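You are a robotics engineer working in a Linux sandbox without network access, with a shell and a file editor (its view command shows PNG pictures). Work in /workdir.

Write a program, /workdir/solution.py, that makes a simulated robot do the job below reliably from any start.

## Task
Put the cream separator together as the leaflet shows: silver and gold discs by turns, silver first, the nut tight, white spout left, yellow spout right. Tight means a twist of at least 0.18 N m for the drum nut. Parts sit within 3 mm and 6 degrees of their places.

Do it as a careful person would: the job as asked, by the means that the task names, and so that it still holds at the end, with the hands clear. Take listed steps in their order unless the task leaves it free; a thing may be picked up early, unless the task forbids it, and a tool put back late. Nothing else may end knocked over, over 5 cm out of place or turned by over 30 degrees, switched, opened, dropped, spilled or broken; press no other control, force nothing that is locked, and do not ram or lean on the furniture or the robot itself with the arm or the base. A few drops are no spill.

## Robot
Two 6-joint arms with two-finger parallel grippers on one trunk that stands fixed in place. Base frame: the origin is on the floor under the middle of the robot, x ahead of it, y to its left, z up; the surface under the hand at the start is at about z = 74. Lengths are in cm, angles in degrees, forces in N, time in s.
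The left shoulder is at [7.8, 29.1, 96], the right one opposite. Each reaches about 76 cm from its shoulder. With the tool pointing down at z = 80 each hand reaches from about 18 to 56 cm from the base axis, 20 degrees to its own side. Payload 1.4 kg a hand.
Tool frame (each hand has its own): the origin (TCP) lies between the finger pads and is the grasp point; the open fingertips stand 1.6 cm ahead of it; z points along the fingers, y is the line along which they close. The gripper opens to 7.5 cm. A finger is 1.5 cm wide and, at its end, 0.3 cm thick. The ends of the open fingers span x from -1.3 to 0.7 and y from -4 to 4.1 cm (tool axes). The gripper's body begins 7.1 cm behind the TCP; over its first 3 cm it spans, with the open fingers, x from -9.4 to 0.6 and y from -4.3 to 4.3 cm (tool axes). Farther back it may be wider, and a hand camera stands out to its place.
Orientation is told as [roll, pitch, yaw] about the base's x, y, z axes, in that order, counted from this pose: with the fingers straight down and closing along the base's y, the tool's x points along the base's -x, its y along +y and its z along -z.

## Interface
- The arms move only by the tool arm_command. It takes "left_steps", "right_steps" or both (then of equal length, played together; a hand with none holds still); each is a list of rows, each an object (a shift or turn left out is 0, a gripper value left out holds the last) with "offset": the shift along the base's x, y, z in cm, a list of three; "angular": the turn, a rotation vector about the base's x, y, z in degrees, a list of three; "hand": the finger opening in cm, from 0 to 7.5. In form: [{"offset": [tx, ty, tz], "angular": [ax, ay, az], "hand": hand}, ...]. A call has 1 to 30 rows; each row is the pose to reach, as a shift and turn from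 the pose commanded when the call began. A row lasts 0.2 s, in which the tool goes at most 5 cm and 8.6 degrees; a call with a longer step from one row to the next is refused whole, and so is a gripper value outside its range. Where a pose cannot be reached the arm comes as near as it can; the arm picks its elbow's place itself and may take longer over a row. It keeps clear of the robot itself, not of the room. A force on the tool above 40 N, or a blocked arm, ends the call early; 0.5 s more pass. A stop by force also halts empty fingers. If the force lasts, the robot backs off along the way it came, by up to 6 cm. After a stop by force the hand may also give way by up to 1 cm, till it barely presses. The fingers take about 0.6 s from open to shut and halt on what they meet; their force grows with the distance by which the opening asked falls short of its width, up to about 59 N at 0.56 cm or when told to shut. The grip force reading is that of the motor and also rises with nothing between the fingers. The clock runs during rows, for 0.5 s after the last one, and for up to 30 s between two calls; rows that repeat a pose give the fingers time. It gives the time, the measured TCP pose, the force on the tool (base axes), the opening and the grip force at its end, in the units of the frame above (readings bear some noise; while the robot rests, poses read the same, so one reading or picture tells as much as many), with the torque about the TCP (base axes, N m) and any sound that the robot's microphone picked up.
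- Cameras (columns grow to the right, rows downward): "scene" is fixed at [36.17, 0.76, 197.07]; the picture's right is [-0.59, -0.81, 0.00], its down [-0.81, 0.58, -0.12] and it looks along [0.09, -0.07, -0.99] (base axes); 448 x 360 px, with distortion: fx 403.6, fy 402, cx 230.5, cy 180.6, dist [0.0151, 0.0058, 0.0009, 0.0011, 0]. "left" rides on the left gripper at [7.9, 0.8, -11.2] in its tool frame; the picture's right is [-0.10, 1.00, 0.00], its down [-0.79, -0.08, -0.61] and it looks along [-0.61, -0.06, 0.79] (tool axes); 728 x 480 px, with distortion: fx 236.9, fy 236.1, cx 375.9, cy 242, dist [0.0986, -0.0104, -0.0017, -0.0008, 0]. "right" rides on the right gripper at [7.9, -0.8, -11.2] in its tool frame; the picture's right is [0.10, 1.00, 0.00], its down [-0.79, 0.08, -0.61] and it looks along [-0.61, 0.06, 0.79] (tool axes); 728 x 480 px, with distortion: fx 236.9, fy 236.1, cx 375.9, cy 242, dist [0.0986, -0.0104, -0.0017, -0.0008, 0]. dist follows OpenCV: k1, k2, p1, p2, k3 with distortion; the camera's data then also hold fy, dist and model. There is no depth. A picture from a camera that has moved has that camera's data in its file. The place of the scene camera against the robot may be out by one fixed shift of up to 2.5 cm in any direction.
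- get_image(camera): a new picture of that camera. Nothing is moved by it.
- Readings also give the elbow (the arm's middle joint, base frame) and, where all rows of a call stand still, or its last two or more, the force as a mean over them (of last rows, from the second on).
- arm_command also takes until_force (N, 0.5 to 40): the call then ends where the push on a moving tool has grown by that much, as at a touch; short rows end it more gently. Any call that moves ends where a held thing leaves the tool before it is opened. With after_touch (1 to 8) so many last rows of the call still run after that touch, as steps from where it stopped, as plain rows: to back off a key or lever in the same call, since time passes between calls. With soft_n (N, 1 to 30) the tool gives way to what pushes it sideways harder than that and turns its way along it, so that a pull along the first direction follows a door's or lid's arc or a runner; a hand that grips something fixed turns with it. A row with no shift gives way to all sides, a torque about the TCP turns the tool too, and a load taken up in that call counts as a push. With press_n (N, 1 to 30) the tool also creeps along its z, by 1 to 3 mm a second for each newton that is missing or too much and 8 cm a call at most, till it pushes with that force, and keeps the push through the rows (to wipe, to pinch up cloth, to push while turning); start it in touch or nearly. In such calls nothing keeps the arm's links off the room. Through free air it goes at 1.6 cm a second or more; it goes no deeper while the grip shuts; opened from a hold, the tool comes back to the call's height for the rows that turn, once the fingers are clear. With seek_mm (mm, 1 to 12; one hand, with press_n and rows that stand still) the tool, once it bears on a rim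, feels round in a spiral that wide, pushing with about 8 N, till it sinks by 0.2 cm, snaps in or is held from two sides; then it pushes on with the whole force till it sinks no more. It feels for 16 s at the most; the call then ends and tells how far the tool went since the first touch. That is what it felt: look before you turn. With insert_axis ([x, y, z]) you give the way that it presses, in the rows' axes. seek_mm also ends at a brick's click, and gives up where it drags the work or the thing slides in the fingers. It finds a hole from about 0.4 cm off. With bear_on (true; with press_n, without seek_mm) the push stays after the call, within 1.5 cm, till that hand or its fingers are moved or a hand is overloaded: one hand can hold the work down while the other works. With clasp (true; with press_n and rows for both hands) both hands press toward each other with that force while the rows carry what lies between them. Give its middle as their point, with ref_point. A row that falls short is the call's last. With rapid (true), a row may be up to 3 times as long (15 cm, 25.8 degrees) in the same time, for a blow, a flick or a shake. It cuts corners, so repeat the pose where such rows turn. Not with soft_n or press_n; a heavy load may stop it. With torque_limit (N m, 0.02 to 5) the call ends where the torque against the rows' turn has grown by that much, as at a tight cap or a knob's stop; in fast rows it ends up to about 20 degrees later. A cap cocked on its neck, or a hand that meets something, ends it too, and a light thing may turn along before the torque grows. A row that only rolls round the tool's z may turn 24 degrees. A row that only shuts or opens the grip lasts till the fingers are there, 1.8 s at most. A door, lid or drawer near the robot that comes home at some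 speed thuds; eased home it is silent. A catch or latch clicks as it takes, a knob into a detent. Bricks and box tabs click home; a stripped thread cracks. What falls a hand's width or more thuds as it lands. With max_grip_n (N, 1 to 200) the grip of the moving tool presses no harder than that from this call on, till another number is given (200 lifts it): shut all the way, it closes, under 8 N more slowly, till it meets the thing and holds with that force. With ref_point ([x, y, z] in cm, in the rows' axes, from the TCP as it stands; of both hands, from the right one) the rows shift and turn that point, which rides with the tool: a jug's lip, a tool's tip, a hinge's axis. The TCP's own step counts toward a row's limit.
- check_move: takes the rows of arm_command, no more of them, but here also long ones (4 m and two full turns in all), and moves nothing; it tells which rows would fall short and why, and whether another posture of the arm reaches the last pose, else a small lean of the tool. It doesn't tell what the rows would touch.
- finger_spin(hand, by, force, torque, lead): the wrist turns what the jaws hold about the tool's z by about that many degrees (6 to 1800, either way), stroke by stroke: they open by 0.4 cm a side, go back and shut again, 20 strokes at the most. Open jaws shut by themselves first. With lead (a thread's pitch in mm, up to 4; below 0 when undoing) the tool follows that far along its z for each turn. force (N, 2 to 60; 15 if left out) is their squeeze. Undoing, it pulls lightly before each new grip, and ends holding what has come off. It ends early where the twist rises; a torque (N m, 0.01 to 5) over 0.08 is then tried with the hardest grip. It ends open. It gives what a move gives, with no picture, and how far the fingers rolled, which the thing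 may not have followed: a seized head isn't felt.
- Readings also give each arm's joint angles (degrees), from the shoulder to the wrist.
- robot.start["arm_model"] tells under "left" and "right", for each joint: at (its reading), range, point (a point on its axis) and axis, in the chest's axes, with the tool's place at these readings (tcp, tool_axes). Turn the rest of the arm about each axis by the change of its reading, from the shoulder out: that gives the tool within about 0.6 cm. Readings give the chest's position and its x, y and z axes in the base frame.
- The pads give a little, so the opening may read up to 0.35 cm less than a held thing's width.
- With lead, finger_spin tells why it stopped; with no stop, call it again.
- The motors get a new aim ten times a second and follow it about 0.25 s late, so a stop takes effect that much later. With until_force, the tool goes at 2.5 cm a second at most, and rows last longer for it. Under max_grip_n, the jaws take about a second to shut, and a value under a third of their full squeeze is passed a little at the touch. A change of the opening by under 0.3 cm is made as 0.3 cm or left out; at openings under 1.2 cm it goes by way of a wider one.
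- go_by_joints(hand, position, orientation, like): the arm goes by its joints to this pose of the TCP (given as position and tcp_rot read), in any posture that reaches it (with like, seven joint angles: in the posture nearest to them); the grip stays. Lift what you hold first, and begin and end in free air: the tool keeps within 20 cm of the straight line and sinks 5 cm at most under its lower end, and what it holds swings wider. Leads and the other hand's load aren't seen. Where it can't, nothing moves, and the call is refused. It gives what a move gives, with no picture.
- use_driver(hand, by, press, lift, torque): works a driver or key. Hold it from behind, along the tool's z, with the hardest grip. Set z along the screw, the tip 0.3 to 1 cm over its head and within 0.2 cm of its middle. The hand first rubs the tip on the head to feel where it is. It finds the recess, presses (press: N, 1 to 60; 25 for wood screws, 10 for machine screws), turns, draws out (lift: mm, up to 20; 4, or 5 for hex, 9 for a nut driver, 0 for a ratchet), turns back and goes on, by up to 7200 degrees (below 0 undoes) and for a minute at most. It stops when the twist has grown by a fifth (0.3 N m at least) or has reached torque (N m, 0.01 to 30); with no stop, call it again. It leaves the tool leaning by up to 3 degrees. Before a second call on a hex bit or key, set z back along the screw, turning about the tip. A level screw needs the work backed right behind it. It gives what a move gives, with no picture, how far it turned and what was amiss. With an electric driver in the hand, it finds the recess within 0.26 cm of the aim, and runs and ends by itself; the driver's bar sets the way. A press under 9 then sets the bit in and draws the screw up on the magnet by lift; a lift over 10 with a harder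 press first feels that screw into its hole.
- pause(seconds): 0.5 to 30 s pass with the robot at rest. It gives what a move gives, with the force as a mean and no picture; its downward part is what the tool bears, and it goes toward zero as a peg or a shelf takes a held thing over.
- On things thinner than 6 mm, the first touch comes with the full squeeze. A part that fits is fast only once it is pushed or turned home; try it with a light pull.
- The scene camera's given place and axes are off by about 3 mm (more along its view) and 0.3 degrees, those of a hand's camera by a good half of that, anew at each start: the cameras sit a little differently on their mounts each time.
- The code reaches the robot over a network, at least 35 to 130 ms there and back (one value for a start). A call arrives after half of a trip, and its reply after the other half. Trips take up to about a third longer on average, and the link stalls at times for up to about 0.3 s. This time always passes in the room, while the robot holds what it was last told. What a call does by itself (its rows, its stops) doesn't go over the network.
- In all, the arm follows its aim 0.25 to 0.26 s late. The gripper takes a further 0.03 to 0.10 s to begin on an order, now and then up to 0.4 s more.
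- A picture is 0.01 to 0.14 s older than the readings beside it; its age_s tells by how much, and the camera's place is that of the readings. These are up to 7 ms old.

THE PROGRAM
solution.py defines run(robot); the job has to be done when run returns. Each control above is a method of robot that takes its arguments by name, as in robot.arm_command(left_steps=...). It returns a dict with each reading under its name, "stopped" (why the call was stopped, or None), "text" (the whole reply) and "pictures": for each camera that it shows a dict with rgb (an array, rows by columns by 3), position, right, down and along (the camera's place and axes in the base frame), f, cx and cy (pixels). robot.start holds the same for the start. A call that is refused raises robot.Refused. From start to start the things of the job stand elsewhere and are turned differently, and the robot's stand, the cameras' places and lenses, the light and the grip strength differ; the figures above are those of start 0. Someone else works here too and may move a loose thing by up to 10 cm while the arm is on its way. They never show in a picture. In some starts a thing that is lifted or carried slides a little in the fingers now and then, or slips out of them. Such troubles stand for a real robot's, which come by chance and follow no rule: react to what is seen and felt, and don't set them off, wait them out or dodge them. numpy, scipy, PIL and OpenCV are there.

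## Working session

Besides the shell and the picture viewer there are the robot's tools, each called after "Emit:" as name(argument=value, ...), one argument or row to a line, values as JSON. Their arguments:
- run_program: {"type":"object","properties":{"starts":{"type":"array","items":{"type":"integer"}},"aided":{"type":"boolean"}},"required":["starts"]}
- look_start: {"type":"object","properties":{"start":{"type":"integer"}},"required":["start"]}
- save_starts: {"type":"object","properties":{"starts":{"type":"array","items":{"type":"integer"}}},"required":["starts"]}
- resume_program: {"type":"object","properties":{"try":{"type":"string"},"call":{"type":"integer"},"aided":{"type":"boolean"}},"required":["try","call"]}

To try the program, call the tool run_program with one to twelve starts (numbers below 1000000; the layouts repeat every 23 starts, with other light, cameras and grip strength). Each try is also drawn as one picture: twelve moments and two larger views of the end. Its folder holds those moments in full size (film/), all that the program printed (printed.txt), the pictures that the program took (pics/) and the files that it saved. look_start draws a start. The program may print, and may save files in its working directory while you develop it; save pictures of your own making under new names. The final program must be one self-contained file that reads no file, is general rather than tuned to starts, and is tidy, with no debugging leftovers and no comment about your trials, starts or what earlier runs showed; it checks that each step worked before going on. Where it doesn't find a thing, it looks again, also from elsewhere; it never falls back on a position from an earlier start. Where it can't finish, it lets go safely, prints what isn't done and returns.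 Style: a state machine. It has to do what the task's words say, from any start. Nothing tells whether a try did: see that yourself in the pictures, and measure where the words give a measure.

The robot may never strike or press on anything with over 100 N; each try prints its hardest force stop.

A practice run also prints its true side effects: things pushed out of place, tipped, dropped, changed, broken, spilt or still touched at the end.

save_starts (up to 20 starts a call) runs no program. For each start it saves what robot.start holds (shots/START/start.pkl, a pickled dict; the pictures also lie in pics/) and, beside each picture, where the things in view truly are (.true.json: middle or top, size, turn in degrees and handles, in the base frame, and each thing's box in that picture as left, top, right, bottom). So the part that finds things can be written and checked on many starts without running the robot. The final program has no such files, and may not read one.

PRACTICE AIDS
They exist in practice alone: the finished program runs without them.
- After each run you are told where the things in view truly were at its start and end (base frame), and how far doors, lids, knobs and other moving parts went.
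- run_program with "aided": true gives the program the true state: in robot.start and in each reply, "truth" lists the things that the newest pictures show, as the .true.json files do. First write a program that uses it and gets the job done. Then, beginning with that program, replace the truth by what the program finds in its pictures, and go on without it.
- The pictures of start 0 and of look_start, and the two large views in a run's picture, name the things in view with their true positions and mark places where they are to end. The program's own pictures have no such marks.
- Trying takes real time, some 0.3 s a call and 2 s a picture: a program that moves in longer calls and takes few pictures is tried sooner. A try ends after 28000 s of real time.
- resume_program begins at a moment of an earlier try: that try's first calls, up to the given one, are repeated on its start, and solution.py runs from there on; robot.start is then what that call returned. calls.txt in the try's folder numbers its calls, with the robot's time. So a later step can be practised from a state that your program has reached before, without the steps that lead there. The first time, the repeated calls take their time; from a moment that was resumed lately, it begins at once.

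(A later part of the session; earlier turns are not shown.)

```bash
cd /workdir; cat src/60_job.py; cat dev/rec.py
```

```text
# ---------------------------------------------------------------- the job

# Where each hand first looks from: the TCP, and the tool's lean, its swing from straight outward and its roll.
SURVEY = {
    "left": [((33, 20, 100), 5, 0, 0), ((29, 40, 99), 0, 0, 0), ((38, 42, 96), 10, 0, 50), ((48, 40, 96), 25, 0, 0),
             ((52, 26, 93), 30, 0, -35), ((42, 26, 93), 5, 0, -60), ((50, 14, 94), 30, 0, 25), ((38, 2, 98), 20, 0, 0),
             ((42, -4, 97), 40, 15, -25)],
    "right": [((32, -24, 100), 5, 0, 0), ((33, -46, 98), 5, 0, 0), ((44, -52, 96), 25, 0, -45), ((54, -48, 96), 35, 0, 0),
              ((58, -32, 92), 35, 0, 35), ((46, -30, 94), 10, 0, 60), ((50, -14, 96), 30, 0, -25), ((38, -8, 100), 15, 0, 0),
              ((42, 0, 97), 40, -15, 25)],
}


class Job:
    """The state machine. Each state is a method that returns the next one."""

    def __init__(self, robot):
        self.robot = robot
        self.arms = self.left, self.right = Arm(robot, "left"), Arm(robot, "right")
        self.arm = None         # the arm that is out; the other one is parked
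        self.loose = []         # the parts on the table
        self.stack = []         # the stand and the parts on it
        self.holders = []       # the pegs that the parts came on
        self.strokes = 0
        self.state = self.survey

    def run(self):
        while self.state:
            try:
                self.state = self.state()
            except (Trouble, self.robot.Refused) as trouble:
                print(f"{self.state.__name__}: {trouble}")
                self.state = self.recover

    # ---- what the states share

    @property
    def stand(self):
        return self.stack[0]

    @property
    def step(self):
        return STEPS[len(self.stack) - 1]

    def things(self, *without):
        return [t for t in self.loose + self.stack if t not in without]

    def bodies(self, *without):
        return [t.body for t in self.things(*without)] + self.holders

    def travel(self, arm, goal, hold=2):
        """Takes an arm to some readings; the other one makes room first."""
        if self.arm not in (arm, None):
            self.park(self.arm)
        self.arm = arm
        stopped = arm.follow(plan_way(arm, goal, self.bodies()), 2.2 if arm.load else 3.0, hold=hold)
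        if stopped:
            raise Trouble(f"the {arm.hand} arm was stopped on its way: {stopped}")

    def park(self, arm):
        self.arm = arm
        self.travel(arm, arm.solve(Pose((28, 44 * arm.side, 103), tool_axes(32 * arm.side, 5))), 0)
        self.arm = None

    def withdraw(self, arm):
        """Draws the open fingers back from what they held, the clearest way that the arm can go."""
        tool, bodies, options = arm.pose, self.bodies(), []
        inward = -level(arm.outward(tool.p))
        for way in (-tool.axis, UP, unit(UP + inward), unit(UP + 2 * inward)):
            goals = [arm.solve(tool.shifted(far * way), 2.5) for far in (1.5, 3, 5)]
            if all(q is not None for q in goals):
                options.append((min(0.2, *(gap(arm.balls(q), bodies) for q in goals)) - 0.01 * len(options), way))
        if not options:
            raise Trouble(f"the {arm.hand} hand can't draw back")
        arm.move(tool.shifted(5 * max(options, key=lambda option: option[0])[1]), 1.2, hold=2)

    def view_of(self, arm, thing, **how):
        """A picture of a thing from a good place."""
        points = thing.pose(thing.shape.skin(14))
        self.travel(arm, plan_vantage(arm, points, self.bodies(), 13 + 1.3 * thing.shape.extent, **how), 3)
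        return arm.look()

    # ---- the states

    def survey(self):
        """Looks over the table, finds the parts and calibrates the arms on them."""
        views = []
        self.park(self.right)
        for arm in self.arms:
            for place, tilt, swing, roll in SURVEY[arm.hand]:
                goal = arm.solve(Pose(place, tool_axes(arm.outward(place) + swing, tilt, roll)))
                if goal is not None:
                    self.travel(arm, goal, 3)
                    views.append(arm.look())
            arm.find_fingers([view for view in views if view.arm is arm])
        things = work_out(self.arms, views)
        self.stack = [t for t in things if t.kind == "stand"]
        self.loose = [t for t in things if t.kind != "stand"]
        if not self.stack:
            raise Trouble("the stand wasn't found")
        self.holders = [(HOLDERS[t.kind], Pose([*t.pose.p[:2], REST[t.kind]])) for t in self.loose if t.kind in HOLDERS]
        self.floor = Floor(views, self.stand)
        for thing in things:
            thing.sightings = []
        return self.move_stand

    def move_stand(self):
        """Pulls the stand by its rim toward the place that both hands reach, with the crank at the back."""
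        stand, pinch = self.stand, PINCHES["stand"]
        self.strokes += 1
        if np.linalg.norm(stand.pose.p[:2] - self.floor.goal) < 1.2 + 0.2 * self.strokes and abs(stand.pose.yaw) < 3 or self.strokes > 12:
            return self.choose
        self.floor.chart(self.bodies(stand))
        stroke = plan_stroke(self.arms, self.floor, stand, self.bodies(stand))
        if not stroke:
            return self.choose
        arm, grip, poses = stroke
        note('stroke', arm.hand, stand.pose.p, stand.pose.yaw, '->', poses[-1].p, poses[-1].yaw, 'tilt', angle_between(-UP, grip.axis))
        self.reach_for(arm, stand, grip)
        arm.grip(0, pinch.force)
        self.drag(arm, poses)
        arm.grip(pinch.opening)
        arm.glide(backed(arm.pose, BACK_OFF), 1.5)
        self.find_stand(arm)
        note('stand', stand.pose.p, stand.pose.yaw)
        return self.move_stand

    def drag(self, arm, poses):
        """Draws the pinched stand through some poses. The pull grows with the lag; it lifts a little and holds the stand upright."""
        hold, pull = poses[0].inverse() * arm.pose, np.zeros(3)
        stride = int(np.clip(1.2 / np.linalg.norm((poses[1] * hold).p - (poses[0] * hold).p), 1, 4))
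        tools = [pose * hold for pose in poses[::stride]]
        for i in range(1, len(tools) + 3):
            last = min(i, len(tools) - 1)
            force = pull + 8 * unit(tools[last].p - tools[last - 1].p)
            if arm.follow(arm.line(tools[last])[-1:], 1.0, np.r_[force + 6 * UP, cross(-3 * UP, force)]):
                break
            miss = (tools[last].p - arm.pose.p) * [1, 1, 0]
            note('  miss', tools[last].p - arm.pose.p, np.degrees(turn_vector(tools[last].R @ arm.pose.R.T)), 'F', arm.force, force, arm.opening, level=1)
            if i >= len(tools) - 1 and np.linalg.norm(miss) < 0.5:
                break
            pull += 3 * miss
            pull *= min(1, 13 / (np.linalg.norm(pull) + 1e-6))
        moved = arm.pose * hold.inverse()
        dbg=Fit(arm.look(),[(self.stand.shape,Pose())],moved,spread(1,.5,6,6),turned=True,blurs=(8,6,4,3,2,1.3,.9));note('lean in hand',angle_between(UP,dbg.pose.axis),dbg.pose.p,dbg.match)
        upright = Pose(poses[0].p, spin(moved.yaw))
        self.stand.pose = upright.shifted((arm.pose.p - (upright * hold).p + 6 * (UP - moved.axis)) * [1, 1, 0])
        arm.glide(self.stand.pose * hold, 0.6)
        note('by hand', self.stand.pose.p, self.stand.pose.yaw, angle_between(UP, moved.axis))

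    def find_stand(self, arm):
        """Measures the stand's place and turn anew from two sides."""
        stand, fits = self.stand, []
        for swing in (-35, 35):
            view = self.view_of(arm, stand, swing=swing, rise=35)
            fits.append(refit(view, stand, self.things(), spread(1.5, 0.2, 0.5), 3.0))
        fits = [fit for fit in fits if fit]
        if not fits:
            raise Trouble("the stand isn't where it was pulled to")
        stand.pose = fuse(fits)
        find_turn([(fit.view, Pose(fit.pose.p, stand.pose.R)) for fit in fits], stand, self.things())
        pose = fuse([Fit(fit.view, [(stand.shape, Pose())], Pose(fit.pose.p, stand.pose.R), spread(0.3, 0.2, 0.3, 3), fit.hiders, True)
                     for fit in fits])
        stand.pose = Pose(pose.p, spin(pose.yaw))

    def reach_for(self, arm, thing, grip):
        """Brings the open fingers round a thing, looking at it on the way."""
        pinch = PINCHES[thing.kind]
        goal = arm.solve(backed(thing.pose * grip, BACK_OFF), 2.5)
        self.travel(arm, goal)
        arm.grip(pinch.opening)
        for back, reach in ((2.8, 1.0), (0, 0)):
            fit = refit(arm.look(), thing, self.things(), spread(0.6, 0.15, 1.5, 2), reach, True)
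            if not fit:
                raise Trouble(f"the {thing.kind} isn't where it was")
            note('  seen', thing.kind, fit.pose.p - thing.pose.p, 'm %.2f' % fit.match, 'lean %.1f' % angle_between(fit.pose.axis, UP), level=1)
            thing.pose = fit.pose
            if back:
                arm.settle(backed(thing.pose * grip, back), 0.15)
        stopped = arm.glide(thing.pose * grip, 0.8, until_force=14)
        miss = arm.pose.p - (thing.pose * grip).p
        note('  at grip', miss, stopped, level=1)
        if stopped or np.linalg.norm(miss) > 0.5:
            raise Trouble(f"the fingers didn't get round the {thing.kind}")

    def choose(self):
        """Decides which part comes next, and how it is to be gripped."""
        if len(self.stack) > len(STEPS):
            return self.finish
        parts = [t for t in self.loose if t.kind == self.step.kind]
        if not parts:
            return self.search
        pairs = sorted(itertools.product(self.arms, parts), key=lambda p: np.linalg.norm(p[1].pose.p - p[0].points[0]))
        for arm, thing in pairs:
            grip = plan_grip(arm, thing, self.step, self.stand.pose, self.bodies(), self.bodies(thing))
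            if grip:
                self.plan = arm, thing, grip
                note('pick', thing.kind, arm.hand, thing.pose.p, 'tilt', angle_between(-UP, grip.axis))
                return self.pick
        raise Trouble(f"no grip on the {self.step.kind} can be reached")

    def pick(self):
        """Takes the part and lifts it."""
        arm, thing, grip = self.plan
        pinch = PINCHES[thing.kind]
        self.reach_for(arm, thing, grip)
        hold = arm.pose.inverse() * thing.pose
        arm.grip(0, pinch.force)
        note('  width', arm.opening, level=1)
        if not pinch.width - 0.45 < arm.opening < pinch.width + (0.9 if pinch.offset else 0.25):
            raise Trouble(f"the fingers shut to {arm.opening:.1f} cm on the {thing.kind}")
        self.loose.remove(thing)
        arm.load, arm.hold = thing, hold.shifted([0, grip.inverse().p[1] - hold.p[1], 0])
        arm.move(arm.pose.shifted(LIFT * UP), 0.7)
        arm.move(arm.pose.shifted(0.3 * UP), hold=2)
        self.sight_load(arm, arm.look(), 0.5)
        return self.carry

    def sight_load(self, arm, view, reach):
        """Measures how the part sits in the hand."""
        thing = arm.load
        thing.pose = arm.pose * arm.hold
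        fit = refit(view, thing, self.stack, spread(0.3, 0.3, 4, 2), reach, True)
        if not fit:
            raise Trouble(f"the {thing.kind} doesn't show in the hand")
        hold = arm.pose.inverse() * fit.pose
        note('  in hand', hold.p - arm.hold.p, np.degrees(turn_vector(hold.R @ arm.hold.R.T)), 'm %.2f w %.0f' % (fit.match, fit.weight), np.sqrt(np.diag(fit.doubt)) * [1, 1, 1, 57, 57, 57], level=1)
        thing.pose, arm.hold = fit.pose, hold

    def sight_stack(self, view, kinds, hiders=(), reach=0.0):
        """Where the stand is by the look of some parts of the stack. The stack's parts are shifted there."""
        back = self.stand.pose.inverse()
        seen = [t for t in self.stack if t.kind in kinds]
        hiders = [t.body for t in self.stack if t not in seen] + list(hiders)
        guess = self.stand.pose
        if reach:
            others = hiders + [t.body for t in seen[1:]]
            guess = guess.shifted(align(view, *seen[0].body, reach, 0.5, others)[0].p - seen[0].pose.p)
        fit = Fit(view, [(t.shape, back * t.pose) for t in seen], guess, spread(0.5, 0.2, 0.3), hiders)
        note('  stack', fit.pose.p - self.stand.pose.p, 'lean %.1f m %.2f w %.0f' % (angle_between(UP, fit.pose.axis), fit.match, fit.weight), np.sqrt(np.diag(fit.doubt))[:3], level=1)
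        if fit.match < 0.25:
            raise Trouble("the stack isn't where it was")
        shift = (fit.pose * back)(seen[0].pose(seen[0].shape.middle)) - seen[0].pose(seen[0].shape.middle)
        for thing in self.stack:
            thing.pose = thing.pose.shifted(shift * [1, 1, 0])
        return fit.pose

    def tool_for(self, height):
        """The tool's pose that holds the part on the stack's axis at some height."""
        return self.axis * Pose(UP * height, spin(self.turn)) * self.arm.hold.inverse()

    def carry(self):
        """Brings the part over the stack."""
        arm, step = self.arm, self.step
        setting = plan_setting(arm, step, arm.hold, self.stand.pose, self.bodies())
        if not setting:
            raise Trouble(f"the {step.kind} can't be set down as it is held")
        self.axis, self.turn = self.stand.pose, setting[1]
        self.travel(arm, arm.solve(self.tool_for(step.entry + HOVER)))
        return self.line_up

    def line_up(self):
        """Corrects the hand until one picture shows the part on the stack's axis."""
        arm, step = self.arm, self.step
        for attempt in range(4):
            view = arm.look()
            self.sight_load(arm, view, 0.0 if attempt else 0.6)
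            self.axis = self.sight_stack(view, step.bases, [arm.load.body], 0.0 if attempt else 0.8)
            seen = self.axis.inverse() * arm.load.pose
            note('  lined', seen.p - UP * (step.entry + HOVER), 'lean', angle_between(UP, seen.axis), level=1)
            arm.settle(self.tool_for(step.entry + HOVER), point=arm.hold.p)
            if np.hypot(*seen.p[:2]) < 0.3 and angle_between(UP, seen.axis) < 2.5:
                break
        return self.lower

    def lower(self):
        """Lowers the part onto its seat, by feel."""
        arm, step = self.arm, self.step
        height, end = step.entry + HOVER, step.seat + (step.drop or -0.7)
        while height > end + 0.01:
            height = max(height - (1.2 if height > step.seat + 2 else 0.4), end)
            arm.move(self.tool_for(height), 0.5)
            reached = (self.axis.inverse() * arm.pose)(arm.hold.p)
            note('  low %.2f' % height, reached, arm.force, level=1)
            if arm.force[2] > 6 or reached[2] - height > 0.8:
                break
        note('lowered', step.kind, reached, 'seat', step.seat)
        self.reached = reached[2]
        return self.let_go

    def let_go(self):
        """Opens the fingers and draws the hand back."""
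        arm, thing = self.arm, self.arm.load
        arm.follow([arm.q])
        thing.pose = self.stand.pose * Pose(UP * min(self.reached, self.step.seat) if self.step.drop else UP * self.reached, spin(self.turn))
        arm.grip(min(PINCHES[thing.kind].width + 1.2, 7.5))
        arm.load = None
        self.stack.append(thing)
        self.withdraw(arm)
        return self.check

    def check(self):
        """Looks whether the part sits where it belongs."""
        arm, thing = self.arm, self.stack[-1]
        step = STEPS[len(self.stack) - 2]
        view = arm.look()
        axis = self.sight_stack(view, step.bases)
        fit = Fit(view, [(thing.shape, Pose())], axis * self.stand.pose.inverse() * thing.pose, spread(0.1, 0.4, 2, 3), [t.body for t in self.stack[:-1]], True)
        seen = axis.inverse() * fit.pose
        note('placed', thing.kind, seen.p, 'lean %.1f yaw %.0f m %.2f' % (angle_between(UP, seen.axis), seen.yaw, fit.match))
        thing.pose = self.stand.pose * Pose(UP * seen.p[2], spin(seen.yaw))
        return self.choose

    def search(self):
        return None

    def finish(self):
        return None

    def recover(self):
        return None


def run(robot):
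    Job(robot).run()


import pickle, time, os, sys, glob, traceback, types
np.set_printoptions(suppress=True, linewidth=200, precision=2)
LOG=open('log.txt','w')
def note(*a,level=0):
    s=' '.join('%.2f'%x if isinstance(x,float) else str(x) for x in a)
    LOG.write('%d %s\n'%(len(REC.log)+REC.base,s));LOG.flush()
    if level==0: print(s)
class Rec:
    """dev only: records calls and pictures"""
    def __init__(s, robot):
        s.r=robot; s.start=robot.start; s.Refused=robot.Refused; s.log=[]; s.pics=[]; s.last=robot.start; s.base=0
    def __getattr__(s, name):
        def f(**k):
            r=getattr(s.r,name)(**k)
            if 'left_position' in r: s.last=r
            s.log.append((name,k,{a:b for a,b in r.items() if a!='pictures'}))
            if name=='get_image': s.pics.append(dict(cam=k['camera'],pic=r['pictures'][k['camera']],truth=r.get('truth'),call=len(s.log)+s.base,read={a:b for a,b in s.last.items() if a not in('pictures','truth')}))
            return r
        return f
    def save(s, **more):
        pickle.dump(dict(log=s.log,pics=s.pics,start=s.start,**more),open('data.pkl','wb'))
class Pk(pickle.Pickler):
    def persistent_id(s,o):
        if o is REC: return 'robot'
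        if isinstance(o,type) and o.__name__ in CLASSES: return 'c:'+o.__name__
        if isinstance(o,Shape):
            for k,v in SHAPES.items():
                if v is o: return 's:'+k
            for k,v in HOLDERS.items():
                if v is o: return 'h:'+k
class Upk(pickle.Unpickler):
    def persistent_load(s,i):
        return REC if i=='robot' else globals()[i[2:]] if i[0]=='c' else (SHAPES if i[0]=='s' else HOLDERS)[i[2:]]
CLASSES=('Job','Arm','Thing','Pose','View','Floor','Fit','Trace','Sighting','Step','Pinch')
_look=Arm.look
def look(self):
    v=_look(self);p=REC.pics[-1];p.update(pose=(v.pose.p,v.pose.R),tool=(self.pose.p,self.pose.R),opening=self.opening,state=JOB.state.__name__,n=len(JOB.stack),
        things=[(t.kind,t.pose.p,t.pose.R) for t in JOB.things()],held=self.load and (self.load.kind,self.hold.p,self.hold.R));v.index=len(REC.pics)-1
    return v
Arm.look=look
_fit=Fit.__init__
def fitinit(self,view,group,*a,**k):
    _fit(self,view,group,*a,**k)
    if hasattr(view,'index') and JOB.state.__name__!='survey': REC.pics[view.index].setdefault('fits',[]).append((round(self.match,2),np.vstack([t.pixels for t in self.traces]).astype(np.float32)))
Fit.__init__=fitinit
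RESUME=None;STOP=None;HOOK=None
def run(robot):
    global REC,JOB
    REC=Rec(robot)
    if RESUME:
        f=glob.glob('/workdir/runs/%s*/ck_%d.pkl'%RESUME)[0];JOB=Upk(open(f,'rb')).load();REC.base=RESUME[1]
    else: JOB=Job(REC)
    job=JOB
    if HOOK: HOOK(job)
    _set=Job.__setattr__
    def setter(self,k,v):
        _set(self,k,v)
        if k=='state' and v:
            n=len(REC.log)+REC.base;Pk(open('ck_%d.pkl'%n,'wb')).dump(self);note('STATE',v.__name__,len(self.stack),'pic',len(REC.pics),level=1)
            if STOP and STOP(self): _set(self,k,None)
    Job.__setattr__=setter
    try: job.run()
    except Exception: print(traceback.format_exc()[-900:])
    REC.save();print('calls',len(REC.log),'pics',len(REC.pics),'cpu %.0f'%time.process_time())
```

```bash
cd /workdir; cat dev/lib.py dev/ba.py dev/pic.py; ls runs; cat tmp/h8.py; cat tmp/h7.py
```

```text
import pickle,json,sys,glob,time,os
for f in sorted(glob.glob('/workdir/src/*.py')): exec(compile(open(f).read(),f,'exec'))
np.set_printoptions(suppress=True,linewidth=200,precision=2)
NAMES={'cream separator stand':'stand','drum foot':'foot','silver cone disc':'silver','gold cone disc':'gold','blue neck disc':'neck','drum hood':'hood','white milk spout':'white','yellow cream spout':'yellow','float chamber':'chamber'}
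def conv(t):
    k=NAMES[t['name']];p=np.array(t['centre'],float);p[2]=t['foot_top_z'][0];y=t['yaw']
    if k=='white': y+=180
    if k=='stand': y+=90
    if k in('white','yellow'): p-=3.85*level(y)
    if k=='stand': p-=3.0*level(y)
    return [k,Pose(p,spin(y)),t]
def truth(s):
    T={}
    for c in ['scene','left','right']:
        for t in json.load(open(f'/workdir/shots/{s}/pics/000_{c}.true.json'))['things']: T[tuple(t['centre'])]=t
    return [conv(t) for t in T.values()]
def loadviews(run):
    d=pickle.load(open(run+'/data.pkl','rb'));V=[]
    for p in d['pics']:
        h=p['cam'];v=View(p['pic'],h if h!='scene' else None,p['read'].get(h+'_grip_width'));v.hand=h;v.read=p['read'];v.given=v.pose;V.append(v)
    return V,d
def aimed(v,X,rad,S,traces=(),gam=0.7):
    C=v.pose.p;d=np.array(X)-C;D=np.linalg.norm(d);z=d/D
    x=unit(np.cross(z,UP));y=np.cross(z,x)
    g=(np.arange(S)-S/2+.5)/(S/2)*rad/D;a,b=np.meshgrid(g,g)
    m=v.project(C+z+a[...,None]*x+b[...,None]*y).astype(np.float32)
    im=cv2.remap(v.rgb[:,:,::-1].copy(),m,None,cv2.INTER_CUBIC);im=(255*(im/255.)**gam).astype(np.uint8)
    for P in traces:
        c=(P-C)@np.array([x,y,z]).T;uv=c[:,:2]/c[:,2:]*D/rad*S/2+S/2-.5
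        for u in uv: cv2.circle(im,(int(u[0]*8),int(u[1]*8)),7,(255,0,255),-1,cv2.LINE_AA,3)
    return im
def sheet(ims,cols=4,name='/workdir/tmp/a.png'):
    ims=list(ims);cols=min(cols,len(ims))
    while len(ims)%cols: ims.append(ims[0]*0)
    cv2.imwrite(name,np.vstack([np.hstack(ims[i:i+cols]) for i in range(0,len(ims),cols)]))
def label(im,t): cv2.putText(im,str(t),(4,16),0,0.5,(0,255,0),2);return im
def replay(run,n=None):
    d=pickle.load(open(run+'/data.pkl','rb'))
    class R: start=d['start']
    arms={h:Arm(R,h) for h in('left','right')};V=[]
    for p in d['pics'][:n]:
        if p['cam']=='scene': V.append(View(p['pic']));continue
        a=arms[p['cam']];R.get_image=staticmethod(lambda camera:{'pictures':{camera:p['pic']}});a.opening=p['read'][a.hand+'_grip_width'];a.q=a.joints(a.read_pose(p['read']));V.append(a.look());V[-1].read=p['read'];V[-1].truth=p['truth']
    return list(arms.values()),V,d
_src=open('/workdir/src/40_survey.py').read()
_c=_src[_src.index('def calibrate'):_src.index('def refit')].replace('def calibrate','def anchored').replace("            add(columns_of[thing], np.eye(6)","""            if hasattr(thing,'true'):
                off[:2]=(thing.pose.p-thing.true.p)[:2];firm[:2]=.06**-2
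                if thing.kind not in('gold','silver','hood','stand','foot'): firm[:3]=[10,10,1]
            elif thing.kind in('bowl','plug'): firm[2]=1
            add(columns_of[thing], np.eye(6)""")
exec(_c)
def attach(T,G):
    for t in T:
        g=min([g for g in G if g[0]==t.kind],key=lambda g:np.linalg.norm(g[1].p-t.pose.p),default=None)
        if g and np.linalg.norm(g[1].p-t.pose.p)<3 and angle_between(UP,t.pose.axis)<3: t.true=g[1]
def geofit(items,shape,fixed=(),blur=1.,free=0.):
    # items (view,pose,hiders); ties equal coordinates; per-item free shift with sd `free`
    pr=shape.profile;idx={};M=np.array([[idx.setdefault(('r',r),len(idx)),idx.setdefault(('z',z),len(idx))] for r,z,w in pr]);keys=list(idx);n=len(keys)
    H=np.diag([1e8 if k[1]==0 or k in fixed else 100. for k in keys]);g=np.zeros(n);ms=[]
    for v,P,hd in items:
        t=Trace(v,shape,P,2.5*blur+.5,hd)
        if len(t.weights)<15: continue
        ms.append(t.hits()/t.weights.sum())
        G=np.zeros((len(t.weights),n));i0=np.floor(t.places).astype(int);u=t.places-i0;i1=(i0+1)%len(M)
        rad=unit(P.inverse()(t.points)*[1,1,0])@P.R.T;jr=(rad*t.slope).sum(1);jz=t.slope@P.axis;ar=np.arange(len(u))
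        for ii,ww in((i0,1-u),(i1,u)): np.add.at(G,(ar,M[ii,0]),ww*jr);np.add.at(G,(ar,M[ii,1]),ww*jz)
        m,w=t.pull(np.zeros(len(u)),blur);w=w/np.maximum(t.weights,.05)*(t.weights>0)/blur**2;J=np.c_[G,t.slope];A=J.T@(J*w[:,None]);b=J.T@(w*m)
        K=A[:n,n:]@np.linalg.inv(A[n:,n:]+np.eye(3)/max(free,1e-4)**2);H+=A[:n,:n]-K@A[n:,:n];g+=b[:n]-K@b[n:]
    x=np.linalg.solve(H,g);pr=pr.copy();pr[:,:2]+=x[M];return Shape(pr,shape.colour),np.mean(ms)
def evidence(items,shape,px=45,pad=.5,zmin=-.7):
    r=np.arange(0.2,shape.radius+pad,1/px);z=np.arange(shape.height+pad,zmin,-1/px);r,z=np.meshgrid(r,z)
    acc=np.zeros(r.shape);cnt=np.zeros(r.shape)+3
    for v,P,*_ in items:
        gx,gy=(cv2.Sobel(v.tone,cv2.CV_32F,*d,scale=1.5/8) for d in((1,0),(0,1)))
        T=np.dstack([(gx*gx).sum(2),(gx*gy).sum(2),(gy*gy).sum(2)])/((v.tone[...,0]+.3)**2)[...,None]
        wv=(15/np.linalg.norm(v.pose.p-P.p))**2
        for a in np.random.rand()+np.arange(0,6.28,.2):
            c,s=np.cos(a),np.sin(a);X=P(np.dstack([r*c,r*s,z])[::3,::3]);uv=v.project(X)
            t=v.project(X+P.R@[-.02*s,.02*c,0])-uv;t/=np.linalg.norm(t,axis=2,keepdims=True)+1e-9
            ok=v.sees(uv)
            if ok.mean()<.8: continue
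            big=lambda m:cv2.warpAffine(m.astype(np.float32),np.array([[3,0,0],[0,3,0.]]),r.shape[::-1],borderMode=cv2.BORDER_REPLICATE)
            uv=big(uv);t=big(t);S=v.lookup(T,uv)
            gn=S[...,0]*t[...,1]**2-2*S[...,1]*t[...,0]*t[...,1]+S[...,2]*t[...,0]**2
            e=np.minimum(np.sqrt(np.maximum(2*gn-S[...,0]-S[...,2],0)),.25);ok=big(ok)
            acc+=wv*e*ok;cnt+=wv*ok
    e=(acc/cnt).astype(np.float32);e=e-0.7*cv2.GaussianBlur(e,(0,0),px/5);im=cv2.cvtColor((255*np.clip(e/e.max(),0,1)**.8).astype(np.uint8),cv2.COLOR_GRAY2BGR)
    f=lambda a,b:(int(round((a-.2)*px)),int(round((shape.height+pad-b)*px)))
    for a in np.arange(1,shape.radius+pad):
        for b in np.arange(0,shape.height+pad): cv2.circle(im,f(a,b),1,(0,200,0),-1)
    for a,b,w in shape.profile: cv2.circle(im,f(a,b),2,(255,0,255) if w else (255,128,0),-1)
    return im
def padcat(ims):
    H=max(i.shape[0] for i in ims);return np.hstack([np.pad(i,((H-i.shape[0],0),(0,4),(0,0)),constant_values=60) for i in ims])
def rows(R,name='/workdir/tmp/a.png'):
    W=max(r.shape[1] for r in R);cv2.imwrite(name,np.vstack([np.pad(r,((0,0),(0,W-r.shape[1]),(0,0))) for r in R]))
def strip(V):
    for v in V:
        for k in('hues','grain'): v.__dict__.pop(k,None)
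        v.likenesses={}
import pickle,json,sys
for f in ['00_head','20_vision','10_parts']: exec(open(f'/workdir/old/src1/{f}.py').read())
np.set_printoptions(suppress=True,linewidth=200,precision=2)
NAMES={'cream separator stand':'stand','drum foot':'foot','silver cone disc':'disc','gold cone disc':'disc','blue neck disc':'neck','drum hood':'hood','white milk spout':'white','yellow cream spout':'yellow','float chamber':'chamber'}
def truth(s):
    T={}
    for c in ['scene','left','right']:
        for t in json.load(open(f'/workdir/shots/{s}/pics/000_{c}.true.json'))['things']: T[tuple(t['centre'])]=t
    out=[]
    for t in T.values():
        k=NAMES[t['name']];p=np.array(t['centre']);p[2]=t['foot_top_z'][0]
        if k=='white': p-=3.85*level(t['yaw']+180)
        if k=='yellow': p-=3.85*level(t['yaw'])
        if k=='stand': pass
        out.append([k,Pose(p,spin(t['yaw'])),t])
    return out
def loadviews(run):
    d=pickle.load(open(run+'/data.pkl','rb'));V=[]
    for p in d['pics']:
        h=p['cam'];v=View(p['pic'],h if h!='scene' else None,p['read'].get(h+'_grip_width'));v.hand=h;v.read=p['read'];v.given=v.pose;V.append(v)
    return V,d
def aimed(v,X,rad,S,traces=(),gam=0.7):
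    C=v.pose.p;d=np.array(X)-C;D=np.linalg.norm(d);z=d/D
    x=unit(np.cross(z,UP));y=np.cross(z,x)
    g=(np.arange(S)-S/2+.5)/(S/2)*rad/D;a,b=np.meshgrid(g,g)
    m=v.project(C+z+a[...,None]*x+b[...,None]*y).astype(np.float32)
    im=cv2.remap(v.rgb[:,:,::-1].copy(),m,None,cv2.INTER_CUBIC);im=(255*(im/255.)**gam).astype(np.uint8)
    for P in traces:
        c=(P-C)@np.array([x,y,z]).T;uv=c[:,:2]/c[:,2:]*D/rad*S/2+S/2-.5
        for u in uv: cv2.circle(im,(int(u[0]*8),int(u[1]*8)),7,(255,0,255),-1,cv2.LINE_AA,3)
    return im
def sheet(ims,cols=4,name='/workdir/tmp/a.png'):
    ims=list(ims);cols=min(cols,len(ims))
    while len(ims)%cols: ims.append(ims[0]*0)
    cv2.imwrite(name,np.vstack([np.hstack(ims[i:i+cols]) for i in range(0,len(ims),cols)]))
def label(im,t): cv2.putText(im,str(t),(4,16),0,0.55,(0,255,0),2);return im
def fitcam(v,objs,SH,blurs=(8,6,4,3,2,1.5,1,0.8)):
    for blur in blurs:
        tr=[Trace(v,SH[k],P,2.5*blur+1) for k,P,*_ in objs];tr=[t for t in tr if t.count>10]
        if not tr: return 0,0
        x=np.zeros(6);J=[t.jacobian(v.pose.p) for t in tr]
        for it in range(4):
            H=np.diag([.3]*3+[100.]*3);g=np.zeros(6)
            for t,j in zip(tr,J):
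                m,w=t.pull(j@x,blur);w=w/blur**2;H+=j.T@(j*w[:,None]);g+=j.T@(w*m)
            x=np.linalg.solve(H,g)
        v.pose=Pose(v.pose.p-x[:3],turn(-x[3:])@v.pose.R)
    tr=[Trace(v,SH[k],P,3) for k,P,*_ in objs];n=sum(t.count for t in tr)
    return sum(t.match()*t.count for t in tr)/max(n,1),n
def truth2(s):
    O=truth(s)
    for o in O:
        if o[0]=='stand': o[1].p-=3.0*level(o[2]['yaw']+90)
    return O
def ties(pr):
    idx={};M=[]
    for i,(r,z,w) in enumerate(pr):
        M.append([idx.setdefault(('r',r),len(idx)),idx.setdefault(('z',z),len(idx))])
    return np.array(M),list(idx)
def bundle(sets,PR,blurs,fixed,geo=True,TI=None):
    # sets: list of (views, objs); objs: [kind,pose,truth or None, set of views to skip]
    for blur in blurs:
        SH={k:Shape(v) for k,v in PR.items()}
        n=0;go={}
        for k in PR: go[k]=n;n+=len(TI[k][1])
        ng=n;off=[]
        for V,O in sets: off.append((n,n+6*len(V)));n+=6*len(V)+3*len(O)
        prior=np.zeros(n);pm=np.zeros(n)
        for k in PR:
            for j,key in enumerate(TI[k][1]):
                prior[go[k]+j]=1e7 if (not geo or key[1]==0 or key in fixed.get(k,())) else 30
        blocks=[]
        for (V,O),(a,b) in zip(sets,off):
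            for j,o in enumerate(O):
                prior[b+3*j:b+3*j+3]=[1e3,1e3,1e5] if o[2] else [.1,.1,1e5]
                if o[2]: pm[b+3*j:b+3*j+2]=(o[3]-o[1].p)[:2]
            for i,v in enumerate(V):
                prior[a+6*i:a+6*i+6]=[10]*3+[1e4]*3
                pm[a+6*i:a+6*i+6]=np.r_[v.pose.p-v.prior.p,turn_vector(v.pose.R@v.prior.R.T)]
                v.sc=[]
                for j,o in enumerate(O):
                    if not v.sees(v.project(o[1].p+UP*SH[o[0]].height/2+SH[o[0]].radius*np.array([[1,0,0],[-1,0,0],[0,1,0],[0,-1,0]]))).any(): continue
                    if np.linalg.norm(o[1].p-v.pose.p)>20+3*SH[o[0]].radius or (i,j) in o[4]: continue
                    oth=[(SH[q[0]],q[1]) for q in O if q is not o and np.linalg.norm(q[1].p-o[1].p)<18 and np.linalg.norm(q[1].p-v.pose.p)<np.linalg.norm(o[1].p-v.pose.p)+2]
                    t=Trace(v,SH[o[0]],o[1],2.5*blur+1,oth)
                    if t.count<15: continue
                    v.sc.append((j,t.match(),t.count))
                    if blur<1.6 and t.match()<0.25: continue
                    M,keys=TI[o[0]];G=np.zeros((t.count,len(keys)))
                    i0=np.floor(t.places).astype(int);u=t.places-i0;i1=(i0+1)%len(M)
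                    rad=unit(t.local*[1,1,0])@o[1].R.T;jr=(rad*t.slope).sum(1);jz=t.slope@o[1].axis;ar=np.arange(t.count)
                    for ii,ww in((i0,1-u),(i1,u)):
                        np.add.at(G,(ar,M[ii,0]),ww*jr);np.add.at(G,(ar,M[ii,1]),ww*jz)
                    blocks.append((t,np.c_[t.jacobian(v.pose.p),t.slope,G],np.r_[a+6*i+np.arange(6),b+3*j+np.arange(3),go[o[0]]+np.arange(len(keys))]))
        x=np.zeros(n)
        for it in range(3):
            H=np.diag(prior);g=prior*pm
            for t,J,ix in blocks:
                m,w=t.pull(J@x[ix],blur);w=w/blur**2;H[np.ix_(ix,ix)]+=J.T@(J*w[:,None]);g[ix]+=J.T@(w*m)
            x=np.linalg.solve(H,g)
        for k in PR: PR[k]=np.array(PR[k],float);PR[k][:,:2]+=x[go[k]+TI[k][0]]
        for (V,O),(a,b) in zip(sets,off):
            for i,v in enumerate(V): d=x[a+6*i:a+6*i+6];v.pose=Pose(v.pose.p-d[:3],turn(-d[3:])@v.pose.R)
            for j,o in enumerate(O): o[1].p+=x[b+3*j:b+3*j+3]
        print('blur',blur,'match %.3f'%np.mean([t.match() for t,_,_ in blocks]),len(blocks))
def readq(v): return np.radians(np.array(v.read[v.hand+'_joint angles'])[[0,1,3,4,5,6]])
def evidence(items,shape,px=45,pad=.5,zmin=-.5):
    # items: (view,pose); returns picture of edge evidence in (r,z)
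    r=np.arange(0.2,shape.radius+pad,1/px);z=np.arange(shape.height+pad,zmin,-1/px);r,z=np.meshgrid(r,z)
    acc=np.zeros(r.shape);cnt=np.zeros(r.shape)+3
    for v,P in items:
        gx,gy=(cv2.Sobel(v.tone,cv2.CV_32F,*d,scale=1.5/8) for d in((1,0),(0,1)))
        T=np.dstack([(gx*gx).sum(2),(gx*gy).sum(2),(gy*gy).sum(2)])/((v.tone[...,0]+.3)**2)[...,None]
        wv=(15/np.linalg.norm(v.pose.p-P.p))**2
        for a in np.random.rand()+np.arange(0,6.28,.2):
            c,s=np.cos(a),np.sin(a);X=P(np.dstack([r*c,r*s,z])[::3,::3]);uv=v.project(X)
            t=v.project(X+P.R@[-.02*s,.02*c,0])-uv;t/=np.linalg.norm(t,axis=2,keepdims=True)+1e-9
            ok=v.sees(uv)
            if ok.mean()<.8: continue
            big=lambda m:cv2.warpAffine(m.astype(np.float32),np.array([[3,0,0],[0,3,0.]]),r.shape[::-1],borderMode=cv2.BORDER_REPLICATE)
            uv=big(uv);t=big(t);S=v.lookup(T,uv)
            gn=S[...,0]*t[...,1]**2-2*S[...,1]*t[...,0]*t[...,1]+S[...,2]*t[...,0]**2
            e=np.minimum(np.sqrt(np.maximum(2*gn-S[...,0]-S[...,2],0)),.25);ok=big(ok)
            acc+=wv*e*ok;cnt+=wv*ok
    e=(acc/cnt).astype(np.float32);e=e-0.7*cv2.GaussianBlur(e,(0,0),px/5);im=cv2.cvtColor((255*np.clip(e/e.max(),0,1)**.8).astype(np.uint8),cv2.COLOR_GRAY2BGR)
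    f=lambda a,b:(int(round((a-.2)*px)),int(round((shape.height+pad-b)*px)))
    for a in np.arange(1,shape.radius+pad):
        for b in np.arange(0,shape.height+pad): cv2.circle(im,f(a,b),1,(0,200,0),-1)
    for a,b,w in shape.profile: cv2.circle(im,f(a,b),2,(255,0,255) if w else (255,128,0),-1)
    pk=(e==cv2.dilate(e,np.ones((7,7))))&(e>.3*e.max())
    return im,[(round(float(a),2),round(float(b),2),round(float(c/e.max()),1)) for a,b,c in zip(r[pk],z[pk],e[pk])]
def padcat(ims):
    H=max(i.shape[0] for i in ims);return np.hstack([np.pad(i,((H-i.shape[0],0),(0,4),(0,0)),constant_values=60) for i in ims])
import sys,pickle,cv2,numpy as np,glob
# pic.py run idx,.. [scale cols x0,y0,x1,y1] : pictures with fitted traces
d=pickle.load(open(glob.glob('/workdir/runs/'+sys.argv[1]+'*/data.pkl')[0],'rb'))
A=sys.argv+[None]*5
idx=[int(x) for x in A[2].split(',')];sc=float(A[3] or 1);cols=int(A[4] or 2);box=[int(x) for x in (A[5] or '0,0,728,330').split(',')]
ims=[]
for i in idx:
    p=d['pics'][i];im=p['pic']['rgb'][:,:,::-1]
    if im.shape[1]!=728: im=np.pad(im,((0,120),(0,280),(0,0)))
    im=cv2.resize((255*(im[box[1]:box[3],box[0]:box[2]]/255.)**.8).astype(np.uint8),None,fx=sc,fy=sc,interpolation=cv2.INTER_CUBIC)
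    F=p.get('fits',[]) if not A[6] else []
    for (m,px),c in zip(F[-3:],[(255,0,255),(0,255,0),(255,255,0)]):
        for u in (px-box[:2]+.5)*sc-.5: cv2.circle(im,(int(u[0]*8),int(u[1]*8)),7,c,-1,cv2.LINE_AA,3)
    cv2.putText(im,'%d %s %s'%(i,p.get('state',''),[float(f[0]) for f in F[-3:]]),(5,16),0,0.5,(0,255,0),2);ims.append(im)
while len(ims)%cols: ims.append(ims[0]*0)
cv2.imwrite('/workdir/tmp/a.png',np.vstack([np.hstack(ims[i:i+cols]) for i in range(0,len(ims),cols)]))
002_start1
004_start0
005_start0
006_start0
007_start0
007_start10
007_start2
008_start0
008_start21
008_start25
009_start3
009_start8
010_start0
010_start1
010_start2
010_start3
010_start4
010_start5
011_start0
011_start11
012_start11
013_start11
014_start0
015_start0
016_start0
017_start0
018_start0
019_start0
020_start0
021_start0
022_start0
023_start0
024_start0
025_start0
026_start0
027_start0
028_start0
029_start0
030_start0
031_start0
032_start0
def HOOK(j):
    a=j.right;nut=j.stack[-1];nut.pose.p[2]=92.2;j.stack[-2].pose.p[2]=85.0
    j.withdraw(a);a.take_up();j.state=j.choose
RESUME=("025_start0",637)
def HOOK(j):
    def tr(a):
        v=a.look();T=REC.pics[-1]['truth'];T=T['things'] if isinstance(T,dict) else T
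        return [t['yaw'] for t in T if 'nut' in t['name'] or 'foot' in t['name'] or 'stand' in t['name']]
    def st():
        a=j.right;nut=j.stack[-1];nut.pose.p[2]=92.2
        a.move(a.pose.shifted(1.0*UP));a.take_up()
        P=Pose(nut.pose.p+0.2*UP,tool_axes(a.outward(nut.pose.p),0))*Pose((0,0,-1.6))
        a.settle(P,0.1);note(a.pose.p,tr(a))
        a.grip(0,200);note(a.opening,REC.last['right_gripper_force'],REC.last['right_torque'],tr(a))
        q0=a.q.copy();s0=a.sent.copy();sg=np.sign(a.chain(q0)[2][5]@-UP)
        for d in (1,2,3,4,5,6,8,10,13,16,20,25,30,40):
            a.send([s0+np.radians([0,0,0,0,0,sg*d])],hold=2)
            note(d,'%.1f'%(sg*np.degrees(a.q-q0)[5]),REC.last['right_torque'],a.force,a.opening,tr(a))
    j.state=st
RESUME=("025_start0",637)
```

```bash
cd /workdir; export OMP_NUM_THREADS=1 OPENBLAS_NUM_THREADS=1; cat > tmp/t1.py <<'E'
import pickle,glob
seen={}
for r in ['032','031','029','018','014']:
    d=pickle.load(open(glob.glob(f'/workdir/runs/{r}*/data.pkl')[0],'rb'))
    print(r,len(d['pics']),[(i,p['state'][:4],p['n']) for i,p in enumerate(d['pics'])][:60] if r>'020' else '')
    for p in d['pics']:
        T=p['truth'];T=T['things'] if isinstance(T,dict) else T
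        for t in T or []:
            seen.setdefault(t['name'],t)
for k,t in seen.items(): print({a:b for a,b in t.items() if a!='box'})
E
python3 tmp/t1.py
```

```text
032 25 [(0, 'chec', 16), (1, 'pick', 16), (2, 'pick', 16), (3, 'pick', 16), (4, 'line', 16), (5, 'line', 16), (6, 'chec', 17), (7, 'pick', 17), (8, 'pick', 17), (9, 'pick', 17), (10, 'line', 17), (11, 'chec', 18), (12, 'pick', 18), (13, 'pick', 18), (14, 'pick', 18), (15, 'line', 18), (16, 'line', 18), (17, 'line', 18), (18, 'line', 18), (19, 'chec', 19), (20, 'pick', 19), (21, 'pick', 19), (22, 'pick', 19), (23, 'line', 19), (24, 'chec', 20)]
031 6 [(0, 'pick', 15), (1, 'pick', 15), (2, 'pick', 15), (3, 'line', 15), (4, 'line', 15), (5, 'chec', 16)]
029 9 [(0, 'pick', 14), (1, 'pick', 14), (2, 'pick', 14), (3, 'line', 14), (4, 'line', 14), (5, 'chec', 15), (6, 'pick', 15), (7, 'pick', 15), (8, 'pick', 15)]
018 13 
014 73 
{'name': 'cream separator stand', 'centre': [39.9, -8.3, 79.9], 'size': [15.0, 21.0, 11.8], 'yaw': -91.0, 'tilt': 0, 'foot_top_z': [74.0, 85.8]}
{'name': 'drum foot', 'centre': [36.9, -8.2, 88.8], 'size': [6.7, 6.7, 9.7], 'yaw': -95.0, 'tilt': 0, 'foot_top_z': [84.0, 93.7]}
{'name': 'drum hood', 'centre': [36.9, -8.3, 88.6], 'size': [6.5, 6.5, 7.2], 'yaw': 82.0, 'tilt': 0, 'foot_top_z': [85.0, 92.2]}
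{'name': 'white milk spout', 'centre': [36.9, -4.4, 87.8], 'size': [19.3, 11.6, 5.6], 'yaw': -91.0, 'tilt': 0, 'foot_top_z': [85.0, 90.6]}
{'name': 'yellow cream spout', 'centre': [37.0, -12.1, 92.2], 'size': [19.3, 11.6, 4.6], 'yaw': -89.0, 'tilt': 0, 'foot_top_z': [89.9, 94.5]}
{'name': 'float chamber', 'centre': [70.2, -30.7, 76.8], 'size': [11.7, 11.7, 4.0], 'yaw': -22.0, 'tilt': 0, 'foot_top_z': [74.8, 78.8]}
{'name': 'red float', 'centre': [40.6, -26.7, 76.1], 'size': [5.2, 5.2, 2.7], 'yaw': -116.0, 'tilt': 0, 'foot_top_z': [74.8, 77.5]}
{'name': 'milk tank', 'centre': [58.8, -57.0, 79.0], 'size': [15.9, 15.9, 8.5], 'yaw': -45.0, 'tilt': 0, 'foot_top_z': [74.8, 83.3]}
{'name': 'milk stopper', 'centre': [40.2, -34.6, 80.2], 'size': [2.4, 2.4, 10.8], 'yaw': -90.0, 'tilt': 0, 'foot_top_z': [74.8, 85.6]}
{'name': 'drum nut', 'centre': [36.9, -8.2, 92.9], 'size': [3.0, 3.0, 1.4], 'yaw': -157.0, 'tilt': 0, 'foot_top_z': [92.2, 93.6]}
{'name': 'disc drying board', 'centre': [49.3, 28.0, 76.1], 'size': [38.0, 34.0, 4.2], 'yaw': -89.0, 'tilt': 0, 'foot_top_z': [74.0, 78.2]}
{'name': 'spout drying board', 'centre': [53.2, -40.7, 75.6], 'size': [38.0, 40.0, 3.2], 'yaw': -90.0, 'tilt': 0, 'foot_top_z': [74.0, 77.2]}
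{'name': 'washing basin', 'centre': [96.6, -50.0, 78.2], 'size': [29.5, 22.5, 8.5], 'yaw': -90.0, 'tilt': 0, 'foot_top_z': [74.0, 82.5]}
{'name': 'blue t-shirt', 'centre': [97.4, -50.6, 77.7], 'corners': [[95.0, -60.7, 75.2], [106.2, -52.0, 79.1], [96.8, -39.3, 75.3], [86.7, -47.3, 74.6]], 'top_z': 85.8, 'own_corners': [[95.9, -55.0, 74.5], [95.4, -49.6, 74.5], [95.5, -40.7, 74.5], [102.6, -55.2, 74.5]], 'lies_open': 0.19, 'neck': [97.6, -47.6, 80.1]}
{'name': 'separator leaflet', 'centre': [95.3, -1.7, 87.3], 'size': [42.0, 19.3, 26.5], 'yaw': -89.0, 'tilt': 0, 'foot_top_z': [74.0, 100.5]}
{'name': 'silver cone disc', 'centre': [36.8, -8.3, 89.1], 'size': [5.5, 5.5, 1.7], 'yaw': -122.0, 'tilt': 0, 'foot_top_z': [88.3, 90.0]}
{'name': 'gold cone disc', 'centre': [36.8, -8.3, 88.7], 'size': [5.5, 5.5, 1.7], 'yaw': -141.0, 'tilt': 0, 'foot_top_z': [87.9, 89.6]}
{'name': 'blue neck disc', 'centre': [31.0, 21.7, 76.0], 'size': [5.5, 5.5, 2.8], 'yaw': -44.0, 'tilt': 12, 'foot_top_z': [73.8, 78.1]}
```

```bash
cd /workdir; ls runs/032_start0 runs/032_start0/film start0 start0/pics | head -80
```

```text
runs/032_start0:
calls.txt
ck_695.pkl
ck_705.pkl
ck_706.pkl
ck_713.pkl
ck_718.pkl
ck_721.pkl
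ck_722.pkl
ck_732.pkl
ck_733.pkl
ck_735.pkl
ck_742.pkl
ck_745.pkl
ck_746.pkl
ck_758.pkl
ck_760.pkl
ck_776.pkl
ck_779.pkl
ck_782.pkl
ck_783.pkl
ck_794.pkl
ck_796.pkl
ck_798.pkl
ck_800.pkl
ck_803.pkl
ck_804.pkl
data.pkl
film
film.png
log.txt
pics
printed.txt
solution.py

runs/032_start0/film:
00_1153s.png
01_1153s.png
02_1214s.png
03_1214s.png
04_1214s.png
05_1214s.png
06_1278s.png
07_1278s.png
08_1278s.png
09_1278s.png
10_1331s.png
11_1331s.png

start0:
pics

start0/pics:
000_left.json
000_left.png
000_right.json
000_right.png
000_scene.json
000_scene.png
```

```bash
cd /workdir; export OMP_NUM_THREADS=1 OPENBLAS_NUM_THREADS=1; python3 dev/pic.py 032 13,18,19,21,23,24 1.1 2 0,0,728,330; python3 - <<'E'
import pickle,glob
d=pickle.load(open('/workdir/runs/032_start0/data.pkl','rb'))
for i in (6,11,19,24):
    T=d['pics'][i]['truth'];T=T['things'] if isinstance(T,dict) else T
    print(i,[(t['name'][-7:],t['centre'],t.get('foot_top_z'),t.get('tilt')) for t in T if any(k in t['name'] for k in('float','tank','stopper'))])
E
```

```text
6 [('chamber', [37.0, -8.0, 95.8], [93.8, 97.8], 0), ('d float', [40.6, -26.7, 76.1], [74.8, 77.5], 0), ('lk tank', [58.8, -57.0, 79.0], [74.8, 83.3], 0), ('stopper', [40.2, -34.6, 80.2], [74.8, 85.6], 0)]
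11 [('chamber', [36.9, -8.2, 95.8], [93.8, 97.8], 0), ('d float', [36.8, -8.1, 96.1], [94.8, 97.5], 0), ('lk tank', [58.8, -57.0, 79.0], [74.8, 83.3], 0), ('stopper', [40.2, -34.6, 80.2], [74.8, 85.6], 0)]
19 [('chamber', [37.0, -8.4, 95.8], [93.8, 97.8], 0), ('d float', [36.9, -8.4, 96.1], [94.8, 97.5], 0), ('lk tank', [36.9, -8.5, 101.6], [96.0, 107.3], 8), ('stopper', [40.2, -34.6, 80.2], [74.8, 85.6], 0)]
24 [('chamber', [37.0, -8.4, 95.8], [93.8, 97.8], 0), ('d float', [36.9, -8.4, 96.1], [94.8, 97.5], 0), ('lk tank', [36.9, -8.5, 101.6], [96.1, 107.2], 7), ('stopper', [37.4, -8.1, 103.7], [98.2, 109.3], 12)]
```

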